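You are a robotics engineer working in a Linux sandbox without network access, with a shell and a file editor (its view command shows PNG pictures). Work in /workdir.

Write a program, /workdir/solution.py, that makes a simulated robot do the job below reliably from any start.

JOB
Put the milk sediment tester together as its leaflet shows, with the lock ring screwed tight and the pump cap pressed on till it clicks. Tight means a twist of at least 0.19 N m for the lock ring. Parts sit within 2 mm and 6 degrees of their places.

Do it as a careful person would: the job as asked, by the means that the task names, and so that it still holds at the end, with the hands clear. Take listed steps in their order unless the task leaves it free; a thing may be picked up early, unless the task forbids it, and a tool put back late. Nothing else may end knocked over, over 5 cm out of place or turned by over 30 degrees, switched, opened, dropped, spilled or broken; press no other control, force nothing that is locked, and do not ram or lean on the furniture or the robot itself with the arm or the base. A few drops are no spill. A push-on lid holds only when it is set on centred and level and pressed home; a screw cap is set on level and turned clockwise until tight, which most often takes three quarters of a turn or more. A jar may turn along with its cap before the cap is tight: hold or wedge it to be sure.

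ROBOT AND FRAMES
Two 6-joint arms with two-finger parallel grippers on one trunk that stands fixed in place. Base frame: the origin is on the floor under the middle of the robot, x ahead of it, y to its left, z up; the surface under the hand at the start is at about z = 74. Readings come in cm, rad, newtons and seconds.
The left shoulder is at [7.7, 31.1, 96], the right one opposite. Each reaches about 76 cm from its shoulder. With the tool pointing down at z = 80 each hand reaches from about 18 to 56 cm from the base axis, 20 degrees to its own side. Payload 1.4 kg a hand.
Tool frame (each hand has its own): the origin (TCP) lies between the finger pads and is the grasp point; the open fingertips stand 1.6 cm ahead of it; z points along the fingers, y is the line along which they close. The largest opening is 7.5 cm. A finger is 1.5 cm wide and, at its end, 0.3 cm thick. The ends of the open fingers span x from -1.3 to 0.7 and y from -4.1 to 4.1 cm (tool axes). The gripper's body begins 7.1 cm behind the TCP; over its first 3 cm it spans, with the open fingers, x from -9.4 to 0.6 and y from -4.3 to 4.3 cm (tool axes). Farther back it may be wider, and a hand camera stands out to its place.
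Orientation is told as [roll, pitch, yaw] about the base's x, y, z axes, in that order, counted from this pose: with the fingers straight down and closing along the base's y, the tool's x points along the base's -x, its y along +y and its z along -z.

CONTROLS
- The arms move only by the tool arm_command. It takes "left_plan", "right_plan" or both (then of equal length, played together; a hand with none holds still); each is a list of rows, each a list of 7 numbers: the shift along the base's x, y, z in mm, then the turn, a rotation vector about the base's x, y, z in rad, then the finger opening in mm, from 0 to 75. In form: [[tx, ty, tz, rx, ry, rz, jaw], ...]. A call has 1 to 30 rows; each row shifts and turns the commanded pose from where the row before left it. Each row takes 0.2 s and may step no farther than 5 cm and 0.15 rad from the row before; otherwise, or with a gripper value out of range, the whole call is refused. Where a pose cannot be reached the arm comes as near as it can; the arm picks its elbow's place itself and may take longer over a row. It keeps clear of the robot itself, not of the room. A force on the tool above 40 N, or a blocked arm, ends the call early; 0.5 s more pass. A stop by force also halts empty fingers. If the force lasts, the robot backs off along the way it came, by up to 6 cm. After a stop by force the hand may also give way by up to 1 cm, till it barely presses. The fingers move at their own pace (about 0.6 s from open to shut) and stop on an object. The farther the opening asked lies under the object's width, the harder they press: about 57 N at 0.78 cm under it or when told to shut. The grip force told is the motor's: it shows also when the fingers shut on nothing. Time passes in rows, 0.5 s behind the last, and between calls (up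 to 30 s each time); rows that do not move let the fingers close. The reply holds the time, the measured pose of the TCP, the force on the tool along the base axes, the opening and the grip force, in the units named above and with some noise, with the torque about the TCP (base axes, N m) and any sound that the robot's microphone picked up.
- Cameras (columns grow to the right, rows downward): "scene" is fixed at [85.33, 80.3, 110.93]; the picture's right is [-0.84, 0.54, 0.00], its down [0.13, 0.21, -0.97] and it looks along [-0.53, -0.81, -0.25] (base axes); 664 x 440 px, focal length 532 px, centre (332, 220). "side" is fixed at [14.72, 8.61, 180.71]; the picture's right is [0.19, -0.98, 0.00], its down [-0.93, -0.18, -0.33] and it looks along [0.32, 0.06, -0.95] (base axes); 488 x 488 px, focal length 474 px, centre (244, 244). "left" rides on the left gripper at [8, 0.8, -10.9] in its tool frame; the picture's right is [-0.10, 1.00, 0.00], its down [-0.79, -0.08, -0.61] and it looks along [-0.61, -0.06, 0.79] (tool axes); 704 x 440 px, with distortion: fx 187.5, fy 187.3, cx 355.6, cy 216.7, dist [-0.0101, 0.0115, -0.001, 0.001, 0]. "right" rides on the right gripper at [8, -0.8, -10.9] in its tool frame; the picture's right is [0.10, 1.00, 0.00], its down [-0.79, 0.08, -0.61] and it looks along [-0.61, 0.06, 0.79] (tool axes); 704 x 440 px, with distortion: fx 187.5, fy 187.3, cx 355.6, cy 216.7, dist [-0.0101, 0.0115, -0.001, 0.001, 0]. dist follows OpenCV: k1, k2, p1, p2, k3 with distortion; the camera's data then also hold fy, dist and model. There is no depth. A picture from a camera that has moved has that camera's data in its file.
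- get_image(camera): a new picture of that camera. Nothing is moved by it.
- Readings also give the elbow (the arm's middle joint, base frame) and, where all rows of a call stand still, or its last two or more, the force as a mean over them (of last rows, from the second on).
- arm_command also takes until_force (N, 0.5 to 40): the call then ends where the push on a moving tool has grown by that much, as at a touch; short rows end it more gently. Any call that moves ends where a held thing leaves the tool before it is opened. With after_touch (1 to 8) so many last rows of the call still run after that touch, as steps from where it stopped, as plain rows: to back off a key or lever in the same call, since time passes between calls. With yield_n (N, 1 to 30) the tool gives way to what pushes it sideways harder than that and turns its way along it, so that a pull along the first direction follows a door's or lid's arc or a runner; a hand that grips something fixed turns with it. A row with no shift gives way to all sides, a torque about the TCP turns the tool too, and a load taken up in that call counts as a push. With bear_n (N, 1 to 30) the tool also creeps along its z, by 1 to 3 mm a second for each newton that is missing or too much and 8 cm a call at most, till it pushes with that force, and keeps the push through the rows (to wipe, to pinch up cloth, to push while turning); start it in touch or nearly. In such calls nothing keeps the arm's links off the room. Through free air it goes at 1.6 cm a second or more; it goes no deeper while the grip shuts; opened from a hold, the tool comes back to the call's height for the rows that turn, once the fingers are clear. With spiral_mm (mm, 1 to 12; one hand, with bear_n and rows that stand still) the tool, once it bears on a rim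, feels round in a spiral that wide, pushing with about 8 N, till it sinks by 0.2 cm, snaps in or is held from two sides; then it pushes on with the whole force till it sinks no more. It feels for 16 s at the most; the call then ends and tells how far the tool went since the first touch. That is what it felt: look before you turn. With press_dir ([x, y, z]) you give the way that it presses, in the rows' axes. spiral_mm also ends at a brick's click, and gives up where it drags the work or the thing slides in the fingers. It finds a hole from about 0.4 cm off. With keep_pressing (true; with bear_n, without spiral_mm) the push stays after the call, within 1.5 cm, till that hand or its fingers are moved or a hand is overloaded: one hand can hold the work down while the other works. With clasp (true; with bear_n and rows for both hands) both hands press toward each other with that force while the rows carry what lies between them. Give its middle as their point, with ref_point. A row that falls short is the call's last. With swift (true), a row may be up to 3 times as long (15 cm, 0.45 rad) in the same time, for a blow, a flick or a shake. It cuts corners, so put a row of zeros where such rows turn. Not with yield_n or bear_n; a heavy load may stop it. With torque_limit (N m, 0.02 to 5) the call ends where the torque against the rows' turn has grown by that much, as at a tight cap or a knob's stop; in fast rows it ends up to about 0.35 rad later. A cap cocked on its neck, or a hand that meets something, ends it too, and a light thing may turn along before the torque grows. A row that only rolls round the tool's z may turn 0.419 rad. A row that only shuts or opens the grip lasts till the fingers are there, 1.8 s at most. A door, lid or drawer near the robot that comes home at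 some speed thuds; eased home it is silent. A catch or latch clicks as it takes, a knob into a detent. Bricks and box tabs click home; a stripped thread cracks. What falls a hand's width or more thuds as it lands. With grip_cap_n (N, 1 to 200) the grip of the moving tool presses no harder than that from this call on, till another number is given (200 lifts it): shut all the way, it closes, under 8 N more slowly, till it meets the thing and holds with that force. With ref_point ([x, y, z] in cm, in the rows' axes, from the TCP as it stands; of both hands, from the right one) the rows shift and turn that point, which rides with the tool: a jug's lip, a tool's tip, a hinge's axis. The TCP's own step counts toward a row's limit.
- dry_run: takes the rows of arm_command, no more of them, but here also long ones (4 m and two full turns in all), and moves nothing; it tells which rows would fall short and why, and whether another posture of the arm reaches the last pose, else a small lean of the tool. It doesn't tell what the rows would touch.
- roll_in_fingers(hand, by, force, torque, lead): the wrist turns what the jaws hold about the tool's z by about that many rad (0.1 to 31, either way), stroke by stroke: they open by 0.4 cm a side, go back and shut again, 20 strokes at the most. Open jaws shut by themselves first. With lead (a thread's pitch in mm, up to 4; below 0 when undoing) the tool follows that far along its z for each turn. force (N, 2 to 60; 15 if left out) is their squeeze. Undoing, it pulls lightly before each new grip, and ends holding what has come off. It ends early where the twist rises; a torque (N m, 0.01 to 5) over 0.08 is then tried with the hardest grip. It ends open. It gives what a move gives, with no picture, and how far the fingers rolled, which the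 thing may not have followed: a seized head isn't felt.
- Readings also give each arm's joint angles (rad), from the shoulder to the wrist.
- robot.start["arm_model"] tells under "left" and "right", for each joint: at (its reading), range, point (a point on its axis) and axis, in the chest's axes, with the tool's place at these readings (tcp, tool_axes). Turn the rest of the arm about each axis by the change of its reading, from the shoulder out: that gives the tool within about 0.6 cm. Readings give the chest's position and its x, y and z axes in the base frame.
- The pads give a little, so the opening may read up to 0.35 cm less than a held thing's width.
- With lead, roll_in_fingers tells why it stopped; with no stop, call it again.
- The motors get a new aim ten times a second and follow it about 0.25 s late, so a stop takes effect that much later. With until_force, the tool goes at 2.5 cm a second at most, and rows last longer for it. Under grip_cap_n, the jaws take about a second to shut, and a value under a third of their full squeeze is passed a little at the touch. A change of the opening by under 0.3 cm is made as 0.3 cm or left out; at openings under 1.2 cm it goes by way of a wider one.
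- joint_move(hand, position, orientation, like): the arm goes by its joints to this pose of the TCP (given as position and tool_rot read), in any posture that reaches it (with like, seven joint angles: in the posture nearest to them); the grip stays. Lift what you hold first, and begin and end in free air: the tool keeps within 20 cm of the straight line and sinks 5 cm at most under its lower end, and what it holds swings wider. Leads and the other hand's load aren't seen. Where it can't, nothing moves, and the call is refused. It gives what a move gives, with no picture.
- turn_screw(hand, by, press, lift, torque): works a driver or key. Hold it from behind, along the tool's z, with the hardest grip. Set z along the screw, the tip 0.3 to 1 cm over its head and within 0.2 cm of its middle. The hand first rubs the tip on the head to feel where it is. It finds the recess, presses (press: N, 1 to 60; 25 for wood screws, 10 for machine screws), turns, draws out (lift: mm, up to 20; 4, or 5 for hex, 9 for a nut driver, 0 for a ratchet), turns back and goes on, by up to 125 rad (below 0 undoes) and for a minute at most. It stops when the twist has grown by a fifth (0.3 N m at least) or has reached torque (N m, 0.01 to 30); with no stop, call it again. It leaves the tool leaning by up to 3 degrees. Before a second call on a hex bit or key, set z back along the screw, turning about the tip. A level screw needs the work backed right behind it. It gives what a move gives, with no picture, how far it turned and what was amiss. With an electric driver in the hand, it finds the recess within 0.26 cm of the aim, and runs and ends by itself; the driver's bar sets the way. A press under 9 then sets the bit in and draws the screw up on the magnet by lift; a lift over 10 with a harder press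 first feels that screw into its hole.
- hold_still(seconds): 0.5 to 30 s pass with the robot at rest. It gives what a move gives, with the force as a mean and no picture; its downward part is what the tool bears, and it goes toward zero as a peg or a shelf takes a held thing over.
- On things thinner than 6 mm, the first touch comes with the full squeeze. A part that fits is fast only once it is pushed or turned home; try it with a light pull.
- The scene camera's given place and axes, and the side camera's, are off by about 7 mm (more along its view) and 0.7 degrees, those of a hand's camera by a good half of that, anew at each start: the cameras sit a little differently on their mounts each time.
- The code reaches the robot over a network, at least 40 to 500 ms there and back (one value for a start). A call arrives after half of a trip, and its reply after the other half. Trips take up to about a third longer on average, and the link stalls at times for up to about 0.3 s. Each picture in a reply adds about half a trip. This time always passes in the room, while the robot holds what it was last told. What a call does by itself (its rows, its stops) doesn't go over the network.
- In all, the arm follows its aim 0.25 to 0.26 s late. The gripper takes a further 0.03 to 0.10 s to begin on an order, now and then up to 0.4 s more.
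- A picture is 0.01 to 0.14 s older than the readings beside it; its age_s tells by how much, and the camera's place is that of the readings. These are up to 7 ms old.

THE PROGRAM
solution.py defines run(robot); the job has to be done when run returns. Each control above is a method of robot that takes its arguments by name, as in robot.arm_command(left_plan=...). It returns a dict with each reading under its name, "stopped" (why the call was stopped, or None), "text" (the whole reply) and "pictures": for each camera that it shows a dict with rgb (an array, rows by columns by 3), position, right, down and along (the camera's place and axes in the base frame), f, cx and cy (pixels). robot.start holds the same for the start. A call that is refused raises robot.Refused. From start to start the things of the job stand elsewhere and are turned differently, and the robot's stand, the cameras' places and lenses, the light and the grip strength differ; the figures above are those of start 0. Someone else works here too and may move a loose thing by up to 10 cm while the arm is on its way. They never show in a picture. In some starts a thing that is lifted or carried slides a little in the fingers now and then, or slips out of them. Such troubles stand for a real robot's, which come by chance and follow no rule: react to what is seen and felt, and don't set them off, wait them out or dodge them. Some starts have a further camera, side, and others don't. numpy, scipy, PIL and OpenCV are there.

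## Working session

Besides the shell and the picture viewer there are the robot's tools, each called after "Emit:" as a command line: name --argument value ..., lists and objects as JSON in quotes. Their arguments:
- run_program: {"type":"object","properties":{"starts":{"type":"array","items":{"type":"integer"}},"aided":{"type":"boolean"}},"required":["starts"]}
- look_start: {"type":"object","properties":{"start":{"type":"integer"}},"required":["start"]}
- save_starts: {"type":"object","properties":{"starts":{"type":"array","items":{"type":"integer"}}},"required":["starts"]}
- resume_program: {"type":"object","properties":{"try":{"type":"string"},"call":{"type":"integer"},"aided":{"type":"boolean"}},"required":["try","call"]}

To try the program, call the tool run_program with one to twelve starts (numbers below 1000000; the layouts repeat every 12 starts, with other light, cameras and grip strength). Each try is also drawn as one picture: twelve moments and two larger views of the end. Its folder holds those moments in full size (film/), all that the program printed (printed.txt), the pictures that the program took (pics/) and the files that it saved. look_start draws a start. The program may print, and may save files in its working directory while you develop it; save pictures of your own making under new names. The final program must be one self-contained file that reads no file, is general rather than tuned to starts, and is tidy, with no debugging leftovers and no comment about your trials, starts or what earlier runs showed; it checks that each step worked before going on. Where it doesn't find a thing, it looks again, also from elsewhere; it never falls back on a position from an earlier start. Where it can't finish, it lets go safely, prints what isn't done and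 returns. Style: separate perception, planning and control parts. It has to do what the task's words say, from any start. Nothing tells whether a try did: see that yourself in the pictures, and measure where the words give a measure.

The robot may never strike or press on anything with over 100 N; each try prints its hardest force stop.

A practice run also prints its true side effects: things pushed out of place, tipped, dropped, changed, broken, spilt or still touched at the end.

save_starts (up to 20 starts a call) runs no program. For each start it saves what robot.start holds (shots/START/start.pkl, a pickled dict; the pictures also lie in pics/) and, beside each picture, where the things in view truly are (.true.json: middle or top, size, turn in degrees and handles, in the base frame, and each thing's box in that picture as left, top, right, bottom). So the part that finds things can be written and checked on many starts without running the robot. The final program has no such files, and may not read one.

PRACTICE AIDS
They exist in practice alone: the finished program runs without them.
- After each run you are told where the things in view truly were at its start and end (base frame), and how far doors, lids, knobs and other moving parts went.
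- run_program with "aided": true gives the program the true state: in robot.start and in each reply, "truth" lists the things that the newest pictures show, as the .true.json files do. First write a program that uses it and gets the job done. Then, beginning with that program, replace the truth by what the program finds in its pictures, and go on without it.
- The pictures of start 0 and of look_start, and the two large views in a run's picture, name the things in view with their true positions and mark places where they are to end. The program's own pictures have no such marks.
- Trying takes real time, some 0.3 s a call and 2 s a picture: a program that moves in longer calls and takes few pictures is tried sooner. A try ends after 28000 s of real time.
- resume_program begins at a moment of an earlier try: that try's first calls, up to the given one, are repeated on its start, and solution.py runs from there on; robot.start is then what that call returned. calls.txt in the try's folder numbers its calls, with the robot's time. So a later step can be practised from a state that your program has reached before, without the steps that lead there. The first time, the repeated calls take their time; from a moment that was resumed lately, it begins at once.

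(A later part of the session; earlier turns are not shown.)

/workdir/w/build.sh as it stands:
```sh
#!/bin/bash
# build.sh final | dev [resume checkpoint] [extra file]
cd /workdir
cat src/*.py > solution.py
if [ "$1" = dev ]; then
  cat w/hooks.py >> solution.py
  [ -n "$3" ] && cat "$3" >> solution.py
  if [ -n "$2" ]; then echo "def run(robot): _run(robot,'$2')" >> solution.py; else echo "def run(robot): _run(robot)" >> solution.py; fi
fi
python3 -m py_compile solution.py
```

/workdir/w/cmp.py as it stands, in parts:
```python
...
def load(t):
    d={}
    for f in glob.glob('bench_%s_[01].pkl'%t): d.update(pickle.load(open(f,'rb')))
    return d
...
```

Emit:
run_program --starts '[300,301,302,303,304,305,306,307,308,309,310,311]'

```text
start 300: the program ran to its end; ended at 1263 s after 723 calls; force stops 0; side effects: none; picture: runs/065_start300/film.png
truly, at the start (base frame, cm): drain insert middle [59.2, 19.9, 75.1], turned -151.0 degrees; sieve disc middle [59.4, 9.6, 76.7], turned -125.0 degrees; seal ring middle [42.6, 3.3, 74.7], turned -149.0 degrees; filter pad middle [55.0, 14.6, 76.4], turned -140.0 degrees; tester barrel middle [34.6, -6.0, 79.0], turned -52.0 degrees; lock ring middle [38.8, -29.3, 76.2], turned -174.0 degrees; pump cap middle [50.0, -15.2, 76.4], turned -169.0 degrees; clamp knob middle [16.6, -27.2, 75.1], turned -135.0 degrees; rubber stopper middle [12.5, -34.4, 75.9], turned -135.0 degrees; stand cover middle [20.9, -43.5, 75.5], turned -135.0 degrees; leaflet middle [73.8, -15.9, 87.3], turned -136.0 degrees
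truly, at the end (base frame, cm): drain insert middle [50.9, -1.4, 80.9], turned 170.0 degrees; sieve disc middle [50.9, -1.3, 82.2], turned -159.0 degrees; seal ring middle [50.9, -1.3, 82.8], turned -163.0 degrees; filter pad middle [50.9, -1.3, 82.9], turned -174.0 degrees; tester barrel middle [50.9, -1.3, 88.1], turned -46.0 degrees; lock ring middle [50.9, -1.4, 82.3], turned -102.0 degrees; pump cap middle [50.9, -1.3, 96.0], turned -133.0 degrees; clamp knob middle [16.6, -27.2, 75.1], turned -135.0 degrees; stand cover middle [20.9, -43.5, 75.5], turned -135.0 degrees; rubber stopper middle [12.5, -34.4, 75.9], turned -135.0 degrees; leaflet middle [33.1, -61.4, 87.3], turned -135.0 degrees
The tester is assembled.

start 301: the program ran to its end; ended at 1233 s after 713 calls; force stops 0; side effects: none; picture: runs/065_start301/film.png
truly, at the start (base frame, cm): drain insert middle [59.1, -1.9, 75.1], turned -39.0 degrees; sieve disc middle [47.6, 3.7, 76.1], turned -89.0 degrees; seal ring middle [52.9, 21.4, 74.7], turned 105.0 degrees; filter pad middle [43.5, 3.3, 76.4], turned -90.0 degrees; tester barrel middle [49.5, -38.9, 79.0], turned -114.0 degrees; lock ring middle [38.6, -16.5, 76.2], turned 27.0 degrees; pump cap middle [51.9, -27.7, 76.4], turned -38.0 degrees; test sample middle [39.0, 41.0, 78.0], turned -90.0 degrees; test sample middle [39.0, 48.5, 78.0], turned -90.0 degrees; test sample middle [39.0, 33.5, 78.0], turned -90.0 degrees; test sample middle [46.5, 41.0, 78.0], turned -90.0 degrees; test sample middle [46.5, 48.5, 78.0], turned -90.0 degrees; test sample middle [46.5, 33.5, 78.0], turned -90.0 degrees; rubber stopper middle [37.8, -60.5, 75.9], turned -90.0 degrees; rubber stopper middle [37.8, -66.5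, 75.9], turned -90.0 degrees; rubber stopper middle [43.0, -60.5, 75.9], turned -90.0 degrees
truly, at the end (base frame, cm): drain insert middle [51.9, -10.0, 80.9], turned -22.0 degrees; sieve disc middle [51.9, -10.0, 82.2], turned -65.0 degrees; seal ring middle [51.9, -10.0, 82.8], turned 54.0 degrees; filter pad middle [51.9, -10.0, 82.9], turned -82.0 degrees; tester barrel middle [51.9, -10.0, 88.1], turned -68.0 degrees; lock ring middle [52.0, -10.0, 82.3], turned 29.0 degrees; pump cap middle [51.9, -10.0, 96.0], turned -131.0 degrees; test sample middle [39.0, 33.5, 78.0], turned -90.0 degrees; test sample middle [39.0, 41.0, 78.0], turned -90.0 degrees; test sample middle [46.5, 33.5, 78.0], turned -90.0 degrees; test sample middle [39.0, 48.5, 78.0], turned -90.0 degrees; test sample middle [46.5, 41.0, 78.0], turned -90.0 degrees; test sample middle [46.5, 48.5, 78.0], turned -90.0 degrees; test sample middle [54.0, 33.5, 78.0], turned -90.0 degrees; clamp knob middle [46.0, -52.5, 75.1], turned -90.0 degrees; test sample middle [54.0, 48.5, 78.0], turned -90.0 degrees
The tester is assembled.

start 302: the program ran to its end; ended at 1443 s after 773 calls; force stops 0; side effects: none; picture: runs/065_start302/film.png
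truly, at the start (base frame, cm): drain insert middle [39.5, 20.2, 75.1], turned 50.0 degrees; sieve disc middle [51.7, 9.2, 76.4], turned -86.0 degrees; seal ring middle [58.5, -15.0, 74.7], turned 59.0 degrees; filter pad middle [43.0, 9.0, 76.4], turned -90.0 degrees; tester barrel middle [40.0, -34.9, 79.0], turned -14.0 degrees; lock ring middle [49.2, -28.5, 76.2], turned -124.0 degrees; pump cap middle [42.0, -12.7, 76.4], turned -128.0 degrees; test sample middle [39.0, 38.5, 78.0], turned -90.0 degrees; test sample middle [39.0, 46.0, 78.0], turned -90.0 degrees; test sample middle [39.0, 53.5, 78.0], turned -90.0 degrees; test sample middle [46.5, 38.5, 78.0], turned -90.0 degrees; test sample middle [46.5, 46.0, 78.0], turned -90.0 degrees; test sample middle [46.5, 53.5, 78.0], turned -90.0 degrees; rubber stopper middle [37.8, -55.5, 75.9], turned -90.0 degrees; test sample middle [54.0, 38.5, 78.0], turned -90.0 degrees; rubber stopper middle [37.8, -61.5, 75.9], turned -90.0 degrees
truly, at the end (base frame, cm): drain insert middle [52.0, -5.0, 80.9], turned 6.0 degrees; sieve disc middle [52.0, -4.9, 82.2], turned -113.0 degrees; seal ring middle [52.1, -4.9, 82.8], turned 86.0 degrees; filter pad middle [52.0, -4.9, 82.9], turned -90.0 degrees; tester barrel middle [52.1, -4.9, 88.1], turned 37.0 degrees; lock ring middle [52.0, -5.0, 82.3], turned -81.0 degrees; pump cap middle [52.1, -4.9, 96.0], turned 148.0 degrees; test sample middle [39.0, 38.5, 78.0], turned -90.0 degrees; test sample middle [39.0, 46.0, 78.0], turned -90.0 degrees; test sample middle [46.5, 38.5, 78.0], turned -90.0 degrees; test sample middle [46.5, 46.0, 78.0], turned -90.0 degrees; test sample middle [39.0, 53.5, 78.0], turned -90.0 degrees; clamp knob middle [46.0,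 -47.5, 75.1], turned -90.0 degrees; test sample middle [54.0, 38.5, 78.0], turned -90.0 degrees; rubber stopper middle [37.8, -55.5, 75.9], turned -90.0 degrees; test sample middle [46.5, 53.5, 78.0], turned -90.0 degrees
sieve disc: the fingers missed it
seal ring: it is off centre
The tester is assembled.

start 303: the program ran to its end; ended at 1429 s after 749 calls; force stops 0; side effects: none; picture: runs/065_start303/film.png
truly, at the start (base frame, cm): drain insert middle [52.8, -18.9, 75.1], turned -74.0 degrees; sieve disc middle [54.4, 8.6, 76.7], turned -86.0 degrees; seal ring middle [55.0, 19.7, 74.7], turned -30.0 degrees; filter pad middle [49.1, 9.1, 76.4], turned -86.0 degrees; tester barrel middle [42.9, -13.5, 79.0], turned -11.0 degrees; lock ring middle [42.9, -33.4, 76.2], turned 9.0 degrees; pump cap middle [62.0, -24.2, 76.4], turned -130.0 degrees; test sample middle [44.0, 46.0, 78.0], turned -90.0 degrees; test sample middle [44.0, 38.5, 78.0], turned -90.0 degrees; test sample middle [44.0, 53.5, 78.0], turned -90.0 degrees; test sample middle [51.5, 46.0, 78.0], turned -90.0 degrees; test sample middle [51.5, 38.5, 78.0], turned -90.0 degrees; test sample middle [51.5, 53.5, 78.0], turned -90.0 degrees; test sample middle [59.0, 38.5, 78.0], turned -90.0 degrees; test sample middle [59.0, 53.5, 78.0], turned -90.0 degrees; clamp knob middle [51.0, -47.5, 75.1], turned -90.0 degrees
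truly, at the end (base frame, cm): drain insert middle [56.9, -5.0, 80.9], turned -155.0 degrees; sieve disc middle [57.0, -5.0, 82.2], turned -81.0 degrees; seal ring middle [57.0, -5.0, 82.8], turned -62.0 degrees; filter pad middle [57.0, -5.0, 82.9], turned -86.0 degrees; tester barrel middle [56.9, -5.0, 88.1], turned 2.0 degrees; lock ring middle [57.0, -5.0, 82.3], turned 68.0 degrees; pump cap middle [56.9, -5.0, 96.0], turned -124.0 degrees; test sample middle [44.0, 38.5, 78.0], turned -90.0 degrees; test sample middle [44.0, 46.0, 78.0], turned -90.0 degrees; test sample middle [51.5, 38.5, 78.0], turned -90.0 degrees; test sample middle [44.0, 53.5, 78.0], turned -90.0 degrees; test sample middle [51.5, 46.0, 78.0], turned -90.0 degrees; rubber stopper middle [42.8, -55.5, 75.9], turned -90.0 degrees; clamp knob middle [51.0, -47.5, 75.1], turned -90.0 degrees; test sample middle [59.0, 38.5, 78.0], turned -90.0 degrees; test sample middle [51.5, 53.5, 78.0], turned -90.0 degrees
drain insert: it slipped out of the fingers
The tester is assembled.

start 304: the program ran to its end; ended at 1071 s after 733 calls; force stops 0; side effects: none; picture: runs/065_start304/film.png
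truly, at the start (base frame, cm): drain insert middle [47.5, 17.7, 75.1], turned 166.0 degrees; sieve disc middle [50.2, 4.2, 76.7], turned -97.0 degrees; seal ring middle [41.1, -5.5, 74.7], turned -24.0 degrees; filter pad middle [43.0, 4.0, 76.4], turned -90.0 degrees; tester barrel middle [43.6, -15.8, 79.0], turned 2.0 degrees; lock ring middle [49.7, -35.6, 76.2], turned -146.0 degrees; pump cap middle [62.6, -6.8, 76.4], turned 170.0 degrees; test sample middle [39.0, 33.5, 78.0], turned -90.0 degrees; test sample middle [46.5, 33.5, 78.0], turned -90.0 degrees; test sample middle [39.0, 41.0, 78.0], turned -90.0 degrees; test sample middle [54.0, 33.5, 78.0], turned -90.0 degrees; test sample middle [46.5, 41.0, 78.0], turned -90.0 degrees; test sample middle [39.0, 48.5, 78.0], turned -90.0 degrees; test sample middle [46.5, 48.5, 78.0], turned -90.0 degrees
truly, at the end (base frame, cm): drain insert middle [52.0, -9.9, 80.9], turned 125.0 degrees; sieve disc middle [52.1, -9.9, 82.2], turned -98.0 degrees; seal ring middle [52.0, -9.9, 82.8], turned -26.0 degrees; filter pad middle [52.0, -9.9, 82.9], turned -90.0 degrees; tester barrel middle [52.0, -9.9, 88.1], turned -3.0 degrees; lock ring middle [52.0, -10.0, 82.3], turned -99.0 degrees; pump cap middle [52.0, -9.9, 96.0], turned 176.0 degrees; test sample middle [39.0, 33.5, 78.0], turned -90.0 degrees; test sample middle [39.0, 41.0, 78.0], turned -90.0 degrees; test sample middle [46.5, 33.5, 78.0], turned -90.0 degrees; test sample middle [39.0, 48.5, 78.0], turned -90.0 degrees; test sample middle [46.5, 41.0, 78.0], turned -90.0 degrees; test sample middle [46.5, 48.5, 78.0], turned -90.0 degrees; test sample middle [54.0, 33.5, 78.0], turned -90.0 degrees; clamp knob middle [46.0, -52.5, 75.1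], turned -90.0 degrees; test sample middle [54.0, 48.5, 78.0], turned -90.0 degrees
The tester is assembled.

start 305: the program ran to its end; ended at 1119 s after 725 calls; force stops 0; side effects: none; picture: runs/065_start305/film.png
truly, at the start (base frame, cm): drain insert middle [61.4, -13.3, 75.1], turned 22.0 degrees; sieve disc middle [50.4, 4.3, 76.7], turned -92.0 degrees; seal ring middle [53.7, 13.7, 74.7], turned 133.0 degrees; filter pad middle [42.8, 4.2, 76.4], turned -89.0 degrees; tester barrel middle [54.9, -35.5, 79.0], turned -140.0 degrees; lock ring middle [39.8, -15.3, 76.2], turned 7.0 degrees; pump cap middle [44.7, -28.2, 76.4], turned 99.0 degrees; test sample middle [39.0, 41.0, 78.0], turned -90.0 degrees; test sample middle [39.0, 33.5, 78.0], turned -90.0 degrees; test sample middle [39.0, 48.5, 78.0], turned -90.0 degrees; test sample middle [46.5, 41.0, 78.0], turned -90.0 degrees; test sample middle [46.5, 33.5, 78.0], turned -90.0 degrees; test sample middle [46.5, 48.5, 78.0], turned -90.0 degrees; test sample middle [54.0, 33.5, 78.0], turned -90.0 degrees; test sample middle [54.0, 48.5, 78.0], turned -90.0 degrees; clamp knob middle [46.0, -52.5, 75.1], turned -90.0 degrees
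truly, at the end (base frame, cm): drain insert middle [51.9, -10.0, 80.9], turned -22.0 degrees; sieve disc middle [51.9, -10.1, 82.2], turned -92.0 degrees; seal ring middle [52.0, -10.1, 82.8], turned 98.0 degrees; filter pad middle [51.9, -10.1, 82.9], turned -79.0 degrees; tester barrel middle [51.9, -10.1, 88.1], turned -93.0 degrees; lock ring middle [52.0, -10.0, 82.3], turned 1.0 degrees; pump cap middle [51.9, -10.1, 96.0], turned -141.0 degrees; test sample middle [39.0, 33.5, 78.0], turned -90.0 degrees; test sample middle [39.0, 41.0, 78.0], turned -90.0 degrees; test sample middle [46.5, 33.5, 78.0], turned -90.0 degrees; test sample middle [39.0, 48.5, 78.0], turned -90.0 degrees; test sample middle [46.5, 41.0, 78.0], turned -90.0 degrees; test sample middle [46.5, 48.5, 78.0], turned -90.0 degrees; test sample middle [54.0, 33.5, 78.0], turned -90.0 degrees; clamp knob middle [46.0, -52.5, 75.1], turned -90.0 degrees; test sample middle [54.0, 48.5, 78.0], turned -90.0 degrees
The tester is assembled.

start 306: the program ran to its end; ended at 278 s after 158 calls; force stops 0; side effects: none; picture: runs/065_start306/film.png
truly, at the start (base frame, cm): drain insert middle [52.3, 13.5, 75.1], turned -99.0 degrees; sieve disc middle [45.1, -0.7, 76.7], turned -91.0 degrees; seal ring middle [55.6, -14.2, 74.7], turned -24.0 degrees; filter pad middle [38.0, -1.0, 76.4], turned -90.0 degrees; tester barrel middle [36.3, -21.2, 79.0], turned -103.0 degrees; lock ring middle [32.2, -13.2, 76.2], turned 24.0 degrees; pump cap middle [45.3, -30.8, 76.4], turned -64.0 degrees; test sample middle [34.0, 36.0, 78.0], turned -90.0 degrees; test sample middle [34.0, 43.5, 78.0], turned -90.0 degrees; test sample middle [34.0, 28.5, 78.0],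 turned -90.0 degrees; test sample middle [41.5, 36.0, 78.0], turned -90.0 degrees; test sample middle [41.5, 43.5, 78.0], turned -90.0 degrees; test sample middle [41.5, 28.5, 78.0], turned -90.0 degrees; test sample middle [49.0, 43.5, 78.0], turned -90.0 degrees; test sample middle [49.0, 28.5, 78.0], turned -90.0 degrees; test sample middle [56.5, 36.0, 78.0], turned -90.0 degrees
truly, at the end (base frame, cm): drain insert middle [47.0, -15.0, 80.9], turned -139.0 degrees; sieve disc middle [47.1, -15.0, 82.2], turned -101.0 degrees; seal ring middle [55.6, -14.2, 74.7], turned -24.0 degrees; filter pad middle [38.0, -1.0, 76.4], turned -90.0 degrees; tester barrel middle [36.3, -21.2, 79.0], turned -103.0 degrees; lock ring middle [32.2, -13.2, 76.2], turned 24.0 degrees; pump cap middle [45.3, -30.8, 76.4], turned -64.0 degrees; test sample middle [34.0, 36.0, 78.0], turned -90.0 degrees; test sample middle [34.0, 28.5, 78.0], turned -90.0 degrees; test sample middle [34.0, 43.5, 78.0], turned -90.0 degrees; test sample middle [41.5, 36.0, 78.0], turned -90.0 degrees; test sample middle [41.5, 28.5, 78.0], turned -90.0 degrees; test sample middle [41.5, 43.5, 78.0], turned -90.0 degrees; test sample middle [49.0, 28.5, 78.0], turned -90.0 degrees; test sample middle [49.0, 43.5, 78.0], turned -90.0 degrees; test sample middle [56.5, 36.0, 78.0], turned -90.0 degrees
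the seal ring lies threaded on the drain tube, and can't be taken off it without force
Not done: seal ring, filter pad, tester barrel, lock ring, pump cap

start 307: the program ran to its end; ended at 1116 s after 758 calls; force stops 0; side effects: none; picture: runs/065_start307/film.png
truly, at the start (base frame, cm): drain insert middle [54.2, 19.1, 75.1], turned -3.0 degrees; sieve disc middle [50.7, 4.2, 76.7], turned -88.0 degrees; seal ring middle [40.9, -7.3, 74.7], turned -163.0 degrees; filter pad middle [43.0, 4.0, 76.4], turned -90.0 degrees; tester barrel middle [36.4, -18.1, 79.0], turned 41.0 degrees; lock ring middle [62.0, -4.0, 76.2], turned 150.0 degrees; pump cap middle [52.3, -30.8, 76.4], turned 1.0 degrees; test sample middle [39.0, 41.0, 78.0], turned -90.0 degrees; test sample middle [39.0, 48.5, 78.0], turned -90.0 degrees; test sample middle [39.0, 33.5, 78.0], turned -90.0 degrees; test sample middle [46.5, 41.0, 78.0], turned -90.0 degrees; test sample middle [46.5, 48.5, 78.0], turned -90.0 degrees; test sample middle [46.5, 33.5, 78.0], turned -90.0 degrees; test sample middle [54.0, 48.5, 78.0], turned -90.0 degrees; test sample middle [54.0, 33.5, 78.0], turned -90.0 degrees; test sample middle [61.5, 41.0, 78.0], turned -90.0 degrees
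truly, at the end (base frame, cm): drain insert middle [52.0, -10.0, 80.9], turned -48.0 degrees; sieve disc middle [52.0, -9.9, 82.2], turned -85.0 degrees; seal ring middle [51.9, -10.0, 82.8], turned -161.0 degrees; filter pad middle [52.0, -9.9, 82.9], turned -84.0 degrees; tester barrel middle [51.9, -10.0, 88.1], turned 57.0 degrees; lock ring middle [52.0, -10.0, 82.3], turned 162.0 degrees; pump cap middle [51.9, -10.0, 96.0], turned -134.0 degrees; test sample middle [39.0, 33.5, 78.0], turned -90.0 degrees; test sample middle [39.0, 41.0, 78.0], turned -90.0 degrees; test sample middle [46.5, 33.5, 78.0], turned -90.0 degrees; test sample middle [39.0, 48.5, 78.0], turned -90.0 degrees; test sample middle [46.5, 41.0, 78.0], turned -90.0 degrees; test sample middle [46.5, 48.5, 78.0], turned -90.0 degrees; test sample middle [54.0, 33.5, 78.0], turned -90.0 degrees; clamp knob middle [46.0, -52.5, 75.1], turned -90.0 degrees; test sample middle [54.0, 48.5, 78.0], turned -90.0 degrees
The tester is assembled.

start 308: the program ran to its end; ended at 2287 s after 1427 calls; force stops 0; side effects: none; picture: runs/065_start308/film.png
truly, at the start (base frame, cm): drain insert middle [46.4, 14.6, 75.1], turned -171.0 degrees; sieve disc middle [57.5, 8.6, 76.0], turned -93.0 degrees; seal ring middle [53.9, 15.3, 74.7], turned 147.0 degrees; filter pad middle [48.0, 9.0, 76.4], turned -90.0 degrees; tester barrel middle [47.4, -5.2, 79.0], turned 106.0 degrees; lock ring middle [46.3, -13.9, 76.2], turned -82.0 degrees; pump cap middle [45.8, -31.1, 76.4], turned 130.0 degrees; test sample middle [44.0, 46.0, 78.0], turned -90.0 degrees; test sample middle [44.0, 38.5, 78.0], turned -90.0 degrees; test sample middle [44.0, 53.5, 78.0],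 turned -90.0 degrees; test sample middle [51.5, 46.0, 78.0], turned -90.0 degrees; test sample middle [51.5, 38.5, 78.0], turned -90.0 degrees; test sample middle [51.5, 53.5, 78.0], turned -90.0 degrees; test sample middle [59.0, 38.5, 78.0], turned -90.0 degrees; test sample middle [59.0, 53.5, 78.0], turned -90.0 degrees; test sample middle [66.5, 46.0, 78.0], turned -90.0 degrees
truly, at the end (base frame, cm): drain insert middle [57.0, -5.0, 80.9], turned 122.0 degrees; sieve disc middle [57.0, -4.9, 82.2], turned -111.0 degrees; seal ring middle [57.1, -5.0, 82.8], turned 156.0 degrees; filter pad middle [57.1, -4.9, 82.9], turned -98.0 degrees; tester barrel middle [57.1, -5.0, 88.1], turned 117.0 degrees; lock ring middle [57.0, -5.0, 82.3], turned -63.0 degrees; pump cap middle [57.1, -5.0, 96.0], turned -145.0 degrees; test sample middle [44.0, 38.5, 78.0], turned -90.0 degrees; test sample middle [44.0, 46.0, 78.0], turned -90.0 degrees; test sample middle [51.5, 38.5, 78.0], turned -90.0 degrees; test sample middle [44.0, 53.5, 78.0], turned -90.0 degrees; test sample middle [51.5, 46.0, 78.0], turned -90.0 degrees; rubber stopper middle [42.8, -55.5, 75.9], turned -90.0 degrees; clamp knob middle [51.0, -47.5, 75.1], turned -90.0 degrees; test sample middle [59.0, 38.5, 78.0], turned -90.0 degrees; test sample middle [51.5, 53.5, 78.0], turned -90.0 degrees
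drain insert: it does not go in
seal ring: it is not on the tester
seal ring: the sieve disc is no longer in its place
sieve disc: the sieve disc is no longer where it was seen
sieve disc: it can't be set down as it is held
seal ring: it is off centre
The tester is assembled.

start 309: the program ran to its end; ended at 1110 s after 671 calls; force stops 0; side effects: none; picture: runs/065_start309/film.png
truly, at the start (base frame, cm): drain insert middle [36.9, -2.2, 75.1], turned -60.0 degrees; sieve disc middle [49.4, 14.0, 76.7], turned -89.0 degrees; seal ring middle [61.4, -5.9, 74.7], turned 1.0 degrees; filter pad middle [43.1, 14.2, 76.4], turned -96.0 degrees; tester barrel middle [52.6, -10.0, 79.0], turned -137.0 degrees; lock ring middle [42.5, -12.0, 76.2], turned -120.0 degrees; pump cap middle [48.6, -22.4, 76.4], turned -105.0 degrees; test sample middle [39.0, 43.5, 78.0], turned -90.0 degrees; test sample middle [39.0, 51.0, 78.0], turned -90.0 degrees; test sample middle [39.0, 58.5, 78.0], turned -90.0 degrees; test sample middle [46.5, 43.5, 78.0], turned -90.0 degrees; test sample middle [46.5, 51.0, 78.0], turned -90.0 degrees; test sample middle [46.5, 58.5, 78.0], turned -90.0 degrees; test sample middle [54.0, 43.5, 78.0], turned -90.0 degrees; clamp knob middle [46.0, -42.5, 75.1], turned -90.0 degrees; rubber stopper middle [37.8, -50.5, 75.9], turned -90.0 degrees
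truly, at the end (base frame, cm): drain insert middle [52.0, 0.0, 80.9], turned -54.0 degrees; sieve disc middle [51.9, 0.0, 82.2], turned -111.0 degrees; seal ring middle [51.9, 0.0, 82.8], turned 43.0 degrees; filter pad middle [51.9, 0.1, 82.9], turned -99.0 degrees; tester barrel middle [51.9, 0.0, 88.1], turned -144.0 degrees; lock ring middle [52.0, 0.0, 82.3], turned -120.0 degrees; pump cap middle [51.9, 0.0, 96.0], turned -133.0 degrees; test sample middle [39.0, 43.5, 78.0], turned -90.0 degrees; test sample middle [46.5, 43.5, 78.0], turned -90.0 degrees; test sample middle [39.0, 51.0, 78.0], turned -90.0 degrees; rubber stopper middle [37.8, -50.5, 75.9], turned -90.0 degrees; clamp knob middle [46.0, -42.5, 75.1], turned -90.0 degrees; rubber stopper middle [43.0, -50.5, 75.9], turned -90.0 degrees; test sample middle [46.5, 51.0, 78.0], turned -90.0 degrees; test sample middle [54.0, 43.5, 78.0], turned -90.0 degrees; rubber stopper middle [37.8, -56.5, 75.9], turned -90.0 degrees
The tester is assembled.

start 310: the program ran to its end; ended at 1178 s after 742 calls; force stops 0; side effects: none; picture: runs/065_start310/film.png
truly, at the start (base frame, cm): drain insert middle [32.7, 7.0, 75.1], turned -17.0 degrees; sieve disc middle [48.3, 13.7, 76.4], turned -85.0 degrees; seal ring middle [42.6, 31.8, 74.7], turned -100.0 degrees; filter pad middle [43.0, 14.0, 76.4], turned -90.0 degrees; tester barrel middle [62.8, 13.9, 79.0], turned 79.0 degrees; lock ring middle [56.3, -24.2, 76.2], turned -19.0 degrees; pump cap middle [39.4, -19.6, 76.4], turned -70.0 degrees; test sample middle [39.0, 43.5, 78.0], turned -90.0 degrees; test sample middle [46.5, 43.5, 78.0], turned -90.0 degrees; test sample middle [39.0, 51.0, 78.0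], turned -90.0 degrees; test sample middle [54.0, 43.5, 78.0], turned -90.0 degrees
truly, at the end (base frame, cm): drain insert middle [52.0, 0.0, 80.9], turned -14.0 degrees; sieve disc middle [51.9, 0.1, 82.2], turned 163.0 degrees; seal ring middle [51.9, 0.1, 82.8], turned -148.0 degrees; filter pad middle [51.9, 0.1, 82.9], turned -105.0 degrees; tester barrel middle [51.9, 0.0, 88.1], turned 54.0 degrees; lock ring middle [52.0, 0.0, 82.3], turned 13.0 degrees; pump cap middle [51.9, 0.0, 96.0], turned -132.0 degrees; test sample middle [39.0, 43.5, 78.0], turned -90.0 degrees; test sample middle [46.5, 43.5, 78.0], turned -90.0 degrees; test sample middle [39.0, 51.0, 78.0], turned -90.0 degrees; rubber stopper middle [37.8, -50.5, 75.9], turned -90.0 degrees; clamp knob middle [46.0, -42.5, 75.1], turned -90.0 degrees; rubber stopper middle [43.0, -50.5, 75.9], turned -90.0 degrees; test sample middle [46.5, 51.0, 78.0], turned -90.0 degrees; rubber stopper middle [37.8, -56.5, 75.9], turned -90.0 degrees; test sample middle [54.0, 43.5, 78.0], turned -90.0 degrees
The tester is assembled.

start 311: the program ran to its end; ended at 1928 s after 1156 calls; force stops 0; side effects: none; picture: runs/065_start311/film.png
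truly, at the start (base frame, cm): drain insert middle [44.4, -13.7, 75.1], turned -4.0 degrees; sieve disc middle [48.3, 4.4, 76.4], turned -99.0 degrees; seal ring middle [45.6, 16.2, 74.7], turned -143.0 degrees; filter pad middle [43.0, 4.0, 76.4], turned -90.0 degrees; tester barrel middle [32.7, -16.6, 79.0], turned -69.0 degrees; lock ring middle [64.5, 0.3, 76.2], turned -144.0 degrees; pump cap middle [60.5, -15.4, 76.4], turned -94.0 degrees; test sample middle [39.0, 41.0, 78.0], turned -90.0 degrees; test sample middle [39.0, 48.5, 78.0], turned -90.0 degrees; test sample middle [39.0, 33.5, 78.0], turned -90.0 degrees; test sample middle [46.5, 41.0, 78.0], turned -90.0 degrees; test sample middle [46.5, 48.5, 78.0], turned -90.0 degrees; test sample middle [46.5, 33.5, 78.0], turned -90.0 degrees; test sample middle [54.0, 48.5, 78.0], turned -90.0 degrees; test sample middle [54.0, 33.5, 78.0], turned -90.0 degrees; test sample middle [61.5, 41.0, 78.0], turned -90.0 degrees
truly, at the end (base frame, cm): drain insert middle [52.0, -10.0, 80.9], turned -24.0 degrees; sieve disc middle [52.0, -10.1, 82.2], turned 149.0 degrees; seal ring middle [51.9, -10.0, 82.8], turned 80.0 degrees; filter pad middle [52.0, -10.1, 82.9], turned -95.0 degrees; tester barrel middle [51.9, -10.0, 88.1], turned -63.0 degrees; lock ring middle [52.0, -10.0, 82.3], turned -154.0 degrees; pump cap middle [51.9, -10.0, 96.0], turned -169.0 degrees; test sample middle [39.0, 33.5, 78.0], turned -90.0 degrees; test sample middle [39.0, 41.0, 78.0], turned -90.0 degrees; test sample middle [46.5, 33.5, 78.0], turned -90.0 degrees; test sample middle [39.0, 48.5, 78.0], turned -90.0 degrees; test sample middle [46.5, 41.0, 78.0], turned -90.0 degrees; test sample middle [46.5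, 48.5, 78.0], turned -90.0 degrees; test sample middle [54.0, 33.5, 78.0], turned -90.0 degrees; clamp knob middle [46.0, -52.5, 75.1], turned -90.0 degrees; test sample middle [54.0, 48.5, 78.0], turned -90.0 degrees
seal ring: the sieve disc is no longer in its place
seal ring: the fingers missed it
seal ring: the fingers missed it
seal ring: it does not sit properly
The tester is assembled.
```

View /workdir/runs/065_start308/film.png

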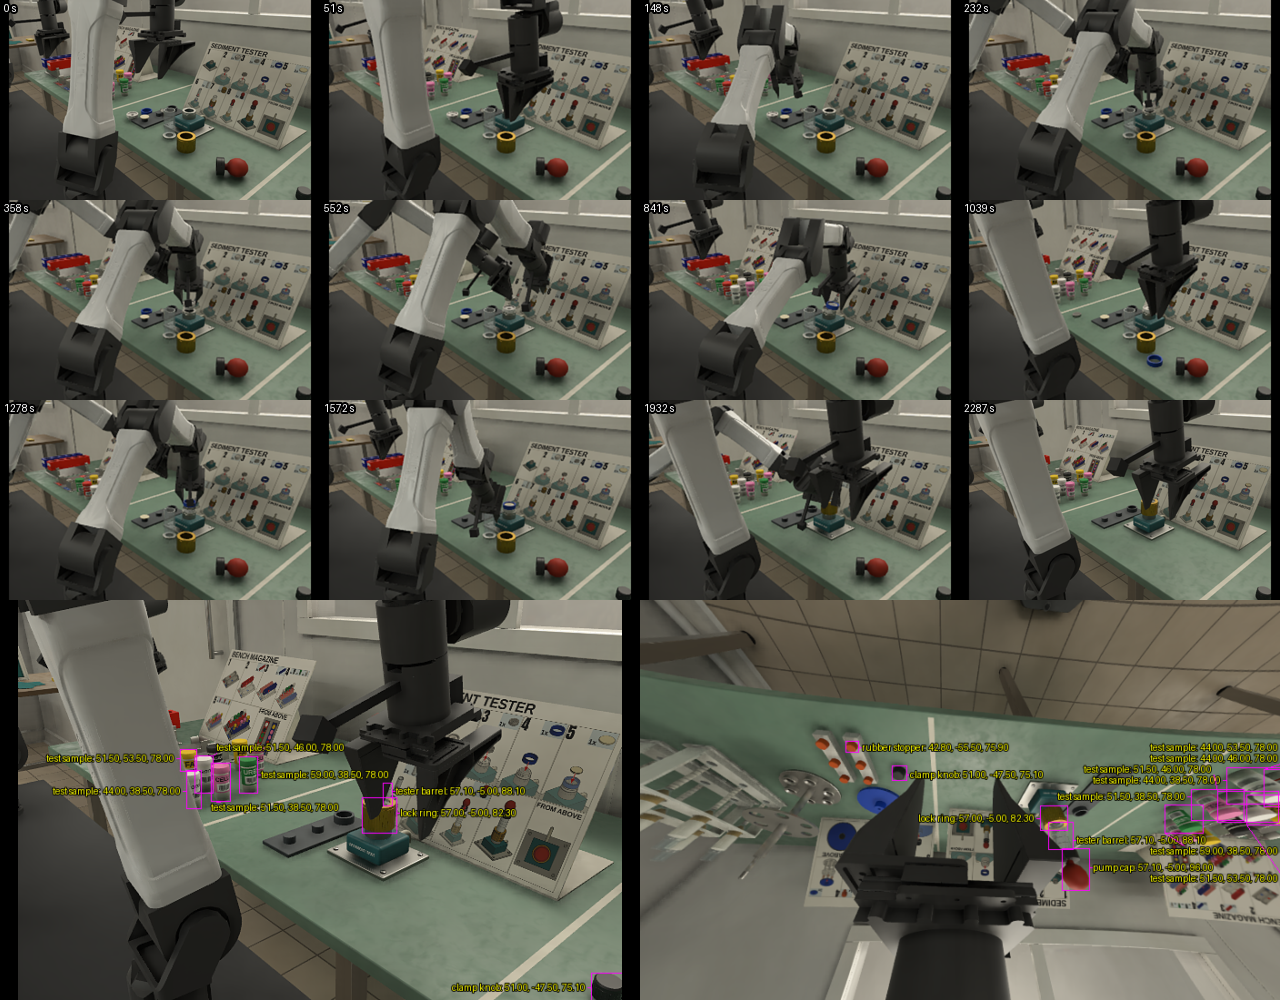

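View /workdir/runs/065_start306/film.png

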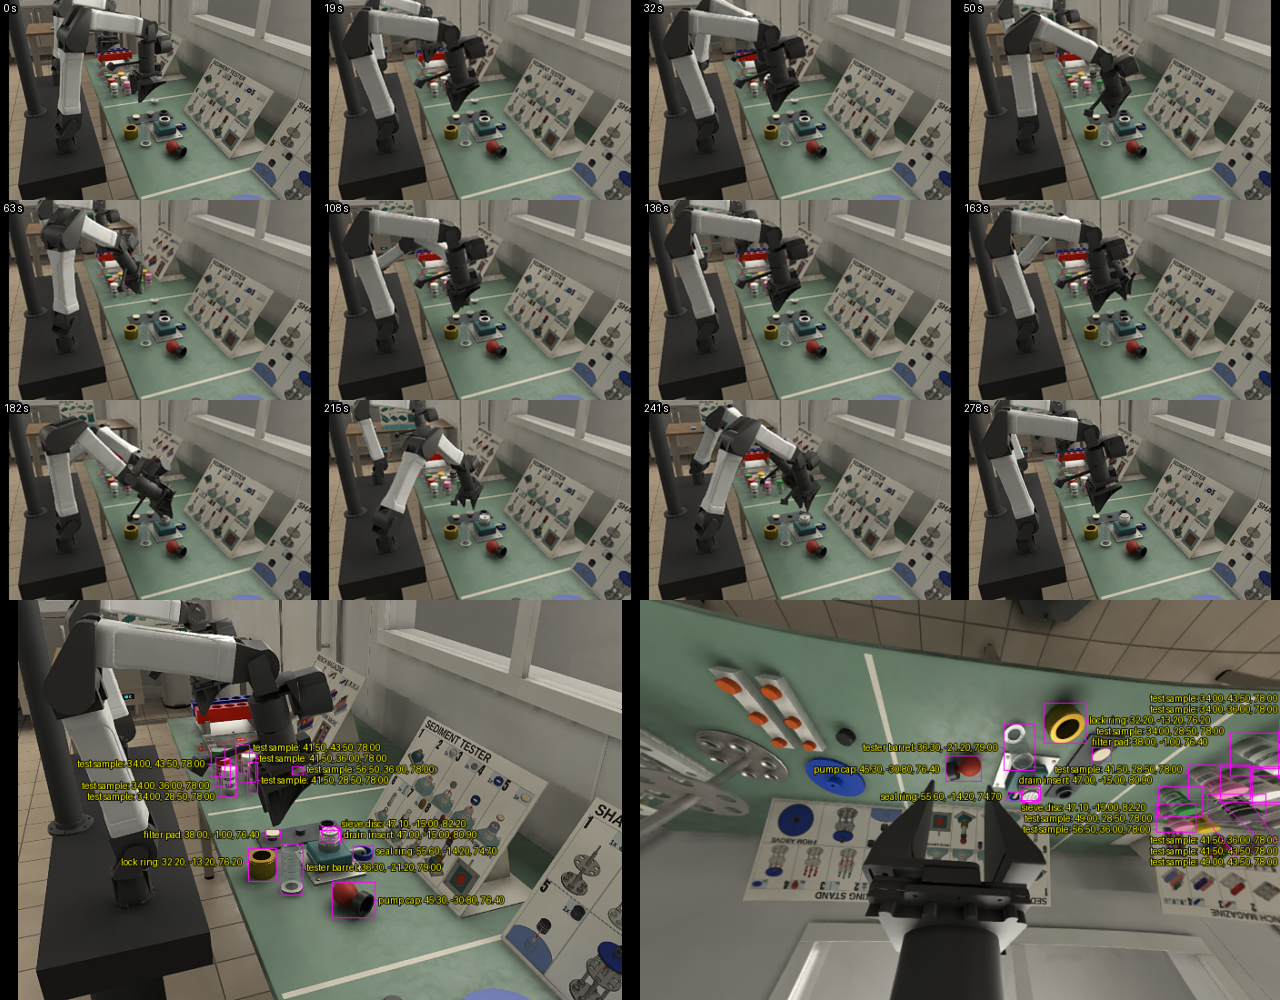

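```bash
cd /workdir/runs; ls 065_start308 065_start308/film; ls 065_start308/pics | wc -l; head -c 900 065_start308/calls.txt; echo; grep -i -n -E "heard|snap|click|thud|torque_limit|stopp" 065_start308/calls.txt | cut -c1-200 | head -20; grep -h wind_up 064_*/log.txt | grep True
```

```text
065_start308:
calls.txt
film
film.png
pics
printed.txt
solution.py

065_start308/film:
00_0s.png
01_51s.png
02_148s.png
03_232s.png
04_358s.png
05_552s.png
06_841s.png
07_1039s.png
08_1278s.png
09_1572s.png
10_1932s.png
11_2287s.png
716
1 4.1 s arm_command
2 5.4 s hold_still
3 5.7 s get_image
4 8.6 s arm_command
5 12.8 s arm_command
6 14.1 s hold_still
7 14.3 s get_image
8 17.6 s arm_command
9 19.8 s arm_command
10 21.1 s hold_still
11 21.4 s get_image
12 24.7 s arm_command
13 25.9 s hold_still
14 26.2 s get_image
15 30.1 s arm_command
16 31.4 s hold_still
17 31.7 s get_image
18 34.9 s arm_command
19 36.1 s hold_still
20 36.4 s get_image
21 39.6 s arm_command
22 40.9 s hold_still
23 41.2 s get_image
24 43.9 s arm_command
25 45.2 s hold_still
26 45.5 s get_image
27 48.5 s arm_command
28 50.7 s arm_command
29 52.0 s hold_still
30 52.3 s get_image
31 55.7 s arm_command
32 57.0 s hold_still
33 57.2 s get_image
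34 61.1 s arm_command
35 62.5 s hold_still
36 62.7 s get_image
37 65.9 s arm_command
38 67.2 s hold_still
39 67.4 s get_image
40 70.5 s arm_command
41 71.8 s hold_still
42 72.1 s get_image
43 74.8 s arm_command
44 76.
[551 849s] wind_up True need 0.48 got 0.82
[603 990s] wind_up True need 0.48 got 0.82
[703 1161s] wind_up True need 0.45 got 0.90
[609 970s] wind_up True need 0.54 got 0.78
[594 1004s] wind_up True need 0.51 got 1.02
[592 1129s] wind_up True need 0.47 got 0.72
[571 893s] wind_up True need 0.49 got 0.61
[589 883s] wind_up True need 0.46 got 0.77
[657 976s] wind_up True need 0.48 got 0.84
[626 928s] wind_up True need 0.51 got 0.93
[595 926s] wind_up True need 0.47 got 0.51
[621 932s] wind_up True need 0.51 got 0.82
```

```bash
cd /workdir; w/build.sh dev
```

```text
(no output)
```

Emit:
run_program --starts '[308,311]' --aided true

```text
start 308: the program ran to its end; ended at 1485 s after 900 calls; force stops 0; side effects: none; picture: runs/066_start308/film.png
truly, at the start (base frame, cm): drain insert middle [46.4, 14.6, 75.1], turned -171.0 degrees; sieve disc middle [57.5, 8.6, 76.0], turned -93.0 degrees; seal ring middle [53.9, 15.3, 74.7], turned 147.0 degrees; filter pad middle [48.0, 9.0, 76.4], turned -90.0 degrees; tester barrel middle [47.4, -5.2, 79.0], turned 106.0 degrees; lock ring middle [46.3, -13.9, 76.2], turned -82.0 degrees; pump cap middle [45.8, -31.1, 76.4], turned 130.0 degrees; test sample middle [44.0, 46.0, 78.0], turned -90.0 degrees; test sample middle [44.0, 38.5, 78.0], turned -90.0 degrees; test sample middle [44.0, 53.5, 78.0], turned -90.0 degrees; test sample middle [51.5, 46.0, 78.0], turned -90.0 degrees; test sample middle [51.5, 38.5, 78.0], turned -90.0 degrees; test sample middle [51.5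, 53.5, 78.0], turned -90.0 degrees; test sample middle [59.0, 38.5, 78.0], turned -90.0 degrees; test sample middle [59.0, 53.5, 78.0], turned -90.0 degrees; test sample middle [66.5, 46.0, 78.0], turned -90.0 degrees
truly, at the end (base frame, cm): drain insert middle [57.0, -4.9, 80.9], turned 163.0 degrees; sieve disc middle [56.9, -4.9, 82.2], turned -121.0 degrees; seal ring middle [56.9, -4.9, 82.8], turned 124.0 degrees; filter pad middle [56.9, -4.9, 82.9], turned -98.0 degrees; tester barrel middle [56.9, -5.0, 88.1], turned 95.0 degrees; lock ring middle [57.0, -5.0, 82.3], turned -67.0 degrees; pump cap middle [56.9, -5.0, 96.0], turned -140.0 degrees; test sample middle [44.0, 38.5, 78.0], turned -90.0 degrees; test sample middle [44.0, 46.0, 78.0], turned -90.0 degrees; test sample middle [51.5, 38.5, 78.0], turned -90.0 degrees; test sample middle [44.0, 53.5, 78.0], turned -90.0 degrees; test sample middle [51.5, 46.0, 78.0], turned -90.0 degrees; rubber stopper middle [42.8, -55.5, 75.9], turned -90.0 degrees; clamp knob middle [51.0, -47.5, 75.1], turned -90.0 degrees; test sample middle [59.0, 38.5, 78.0], turned -90.0 degrees; test sample middle [51.5, 53.5, 78.0], turned -90.0 degrees
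[391] filter pad: it is off centre
[504] tester barrel: it is off centre
[900] The tester is assembled.
[900] TRUE off drai [0 1 0] siev [-1  1  0] seal [-1  1  0] filt [-1  1  0] test [-1  0  0] lock [0 0 0] pump [-1  0 -1]
[900] END real 644s cpu 153s stack 7

start 311: the program ran to its end; ended at 1126 s after 729 calls; force stops 0; side effects: none; picture: runs/066_start311/film.png
truly, at the start (base frame, cm): drain insert middle [44.4, -13.7, 75.1], turned -4.0 degrees; sieve disc middle [48.3, 4.4, 76.4], turned -99.0 degrees; seal ring middle [45.6, 16.2, 74.7], turned -143.0 degrees; filter pad middle [43.0, 4.0, 76.4], turned -90.0 degrees; tester barrel middle [32.7, -16.6, 79.0], turned -69.0 degrees; lock ring middle [64.5, 0.3, 76.2], turned -144.0 degrees; pump cap middle [60.5, -15.4, 76.4], turned -94.0 degrees; test sample middle [39.0, 41.0, 78.0], turned -90.0 degrees; test sample middle [39.0, 48.5, 78.0], turned -90.0 degrees; test sample middle [39.0, 33.5, 78.0], turned -90.0 degrees; test sample middle [46.5, 41.0, 78.0], turned -90.0 degrees; test sample middle [46.5, 48.5, 78.0], turned -90.0 degrees; test sample middle [46.5, 33.5, 78.0], turned -90.0 degrees; test sample middle [54.0, 48.5, 78.0], turned -90.0 degrees; test sample middle [54.0, 33.5, 78.0], turned -90.0 degrees; test sample middle [61.5, 41.0, 78.0], turned -90.0 degrees
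truly, at the end (base frame, cm): drain insert middle [52.0, -10.0, 80.9], turned -9.0 degrees; sieve disc middle [52.0, -10.1, 82.2], turned 159.0 degrees; seal ring middle [51.9, -10.0, 82.8], turned -160.0 degrees; filter pad middle [52.0, -10.0, 82.9], turned -81.0 degrees; tester barrel middle [51.9, -10.0, 88.1], turned -62.0 degrees; lock ring middle [52.0, -10.0, 82.3], turned -155.0 degrees; pump cap middle [51.9, -10.0, 96.0], turned -110.0 degrees; test sample middle [39.0, 33.5, 78.0], turned -90.0 degrees; test sample middle [39.0, 41.0, 78.0], turned -90.0 degrees; test sample middle [46.5, 33.5, 78.0], turned -90.0 degrees; test sample middle [39.0, 48.5, 78.0], turned -90.0 degrees; test sample middle [46.5, 41.0, 78.0], turned -90.0 degrees; test sample middle [46.5, 48.5, 78.0], turned -90.0 degrees; test sample middle [54.0, 33.5, 78.0], turned -90.0 degrees; clamp knob middle [46.0, -52.5, 75.1], turned -90.0 degrees; test sample middle [54.0, 48.5, 78.0], turned -90.0 degrees
[587] pump cap: it slipped out of the fingers
[729] The tester is assembled.
[729] TRUE off drai [0 0 0] siev [ 0 -1  0] seal [-1  0  0] filt [0 0 0] test [-1  0  0] lock [0 0 0] pump [-1  0 -1]
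[729] END real 502s cpu 132s stack 7
```

```bash
cd /workdir; w/build.sh final; cmp solution.py runs/065_start308/solution.py && echo identical; cd runs/065_start308; ls pics | head -8; ls pics | grep png | wc -l; grep get_image calls.txt | awk '{printf "%s:%s ",$1,$2}' | cut -c1-2600; cat pics/$(ls pics | grep json | sed -n 30p)
```

```text
identical
000_left.json
000_left.png
000_right.json
000_right.png
000_scene.json
000_scene.png
000_side.json
000_side.png
358
3:5.7 7:14.3 11:21.4 14:26.2 17:31.7 20:36.4 23:41.2 26:45.5 30:52.3 33:57.2 36:62.7 39:67.4 42:72.1 45:76.3 50:104.3 54:116.2 59:152.6 63:158.5 73:172.4 77:179.9 82:192.3 83:192.7 84:193.4 85:193.9 89:199.4 90:199.8 97:209.3 98:209.7 106:221.6 107:221.9 110:225.9 111:226.3 126:247.1 127:247.4 131:253.0 132:253.4 136:259.7 137:260.3 140:264.4 141:264.8 147:272.9 148:273.4 159:288.5 160:288.9 163:292.8 164:293.2 168:298.7 169:299.1 171:301.7 172:302.2 174:304.8 175:305.2 181:313.4 182:313.9 196:332.8 197:333.2 201:338.4 202:338.8 207:345.3 208:345.7 210:348.1 211:348.5 214:352.4 215:352.8 220:359.4 221:359.8 233:376.1 234:376.5 242:394.0 244:397.0 256:421.1 260:427.0 263:431.1 267:437.9 275:455.3 276:455.7 277:456.3 278:456.7 281:460.4 282:460.8 289:470.1 290:470.6 303:488.1 304:488.5 310:497.1 311:497.6 318:511.7 321:516.2 329:527.2 333:532.0 337:539.2 342:550.9 343:551.3 344:552.0 345:552.3 352:562.4 353:562.8 362:575.6 363:576.0 369:585.6 370:586.0 378:603.3 382:609.0 386:614.7 390:619.6 393:623.0 397:630.0 404:646.6 405:647.0 406:647.8 407:648.1 410:652.1 411:652.5 418:662.2 419:662.6 431:679.0 432:679.4 436:684.7 437:685.1 441:691.3 442:691.7 444:694.2 445:694.7 450:701.2 451:701.6 456:708.5 457:708.9 468:724.4 469:724.8 479:738.8 480:739.2 492:755.7 493:756.1 499:765.1 500:765.5 504:777.0 510:793.7 514:805.9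 518:817.5 523:826.0 527:832.1 531:837.9 543:854.0 547:861.0 550:866.8 552:869.8 562:886.3 566:892.2 572:907.6 578:924.1 582:936.8 586:950.4 592:984.6 596:990.4 600:996.0 604:1003.4 607:1010.6 609:1013.4 620:1033.4 624:1045.2 629:1055.4 632:1059.7 636:1065.3 639:1068.7 643:1075.5 648:1087.7 649:1088.1 650:1088.8 651:1089.3 655:1095.4 656:1095.8 663:1105.4 664:1105.8 668:1111.2 669:1111.6 672:1116.3 673:1116.8 677:1122.2 678:1122.6 681:1126.5 682:1127.0 689:1136.4 690:1136.8 694:1142.2 695:1142.6 699:1147.8 700:1148.2 704:1153.6 705:1154.0 712:1163.4 713:1163.8 717:1169.1 718:1169.5 722:1174.7 723:1175.1 732:1187.3 733:1187.7 736:1191.6 737:1192.0 747:1205.7 748:1206.2 754:1215.0 755:1215.4 761:1228.6 764:1232.8 768:1238.3 771:1241.5 775:1248.7 780:1260.9 781:1261.3 782:1262.1 783:1262.4 785:1265.0 786:1265.3 793:1274.9 794:1275.3 801:1284.8 802:1285.2 810:1296.0 811:1296.4 815:1301.8 816:1302.2 823:1312.0 824:1312.4 830:1321.3 831:1321.7 837:1334.7 840:1339.0 843:1343.2 848:1349.3 852:1356.5 860:1372.8 861:1373.2 862:1373.9 863:1374.3 869:1382.6 870:1382.9 877:1392.3 878:1392.7 889:1407.7 890:1408.1 896:1416.9 897:1417.3 904:1433.3 907:1437.6 920:1455.6 932:1471.3 945:1488.6 956:1505.4 963:1521.8 964:1522.2 965:1522.9 966:1523.3 973:1533.4 974:15
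{"position": [42.81, 7.95, 92.44], "right": [0.0781, 0.9967, 0.024], "down": [-0.0483, -0.0203, 0.9987], "along": [0.9958, -0.0792, 0.0466], "f": 187.5, "cx": 355.6, "cy": 216.7, "fy": 187.3, "dist": [-0.0101, 0.0115, -0.001, 0.001, 0], "model": "radial", "age_s": 0.049}
```

```bash
cd /workdir/w; cat > t106.py <<'EOF'
import sys,glob,json,cv2,numpy as np,os
r,a,b=sys.argv[1],int(sys.argv[2]),int(sys.argv[3]);X=np.array(eval(sys.argv[4]),float);step=int(sys.argv[5]) if len(sys.argv)>5 else 1
fs=sorted(f for f in glob.glob(f'../runs/{r}/pics/*.png') if not os.path.basename(f).startswith('000'));ims=[]
calls=[l.split() for l in open(f'../runs/{r}/calls.txt') if 'get_image' in l]
for f,c in list(zip(fs,calls))[a:b:step]:
    j=json.load(open(f[:-3]+'json'));d=X-j['position'];z=d@j['along']
    if z<3: continue
    u,v=j['cx']+j['f']*(d@j['right'])/z,j['cy']+j['f']*(d@j['down'])/z;h=max(20,j['f']*float(os.environ.get('H',5))/z);S=160
    M=np.array([[S/2/h,0,S/2-u*S/2/h],[0,S/2/h,S/2-v*S/2/h]]);im=cv2.warpAffine(cv2.imread(f),M,(S,S),flags=cv2.INTER_CUBIC)
    cv2.putText(im,'%s %s %ss'%(os.path.basename(f)[:5],c[0],c[1].split('.')[0]),(2,12),0,0.4,(0,255,255));ims.append(im)
ims+=[ims[0]*0]*(-len(ims)%8);cv2.imwrite('a.png',np.vstack([np.hstack(ims[k:k+8]) for k in range(0,len(ims),8)]))
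EOF
python3 t106.py 065_start308 20 68 "(57,-5,81)"
```

```text
(no output)
```

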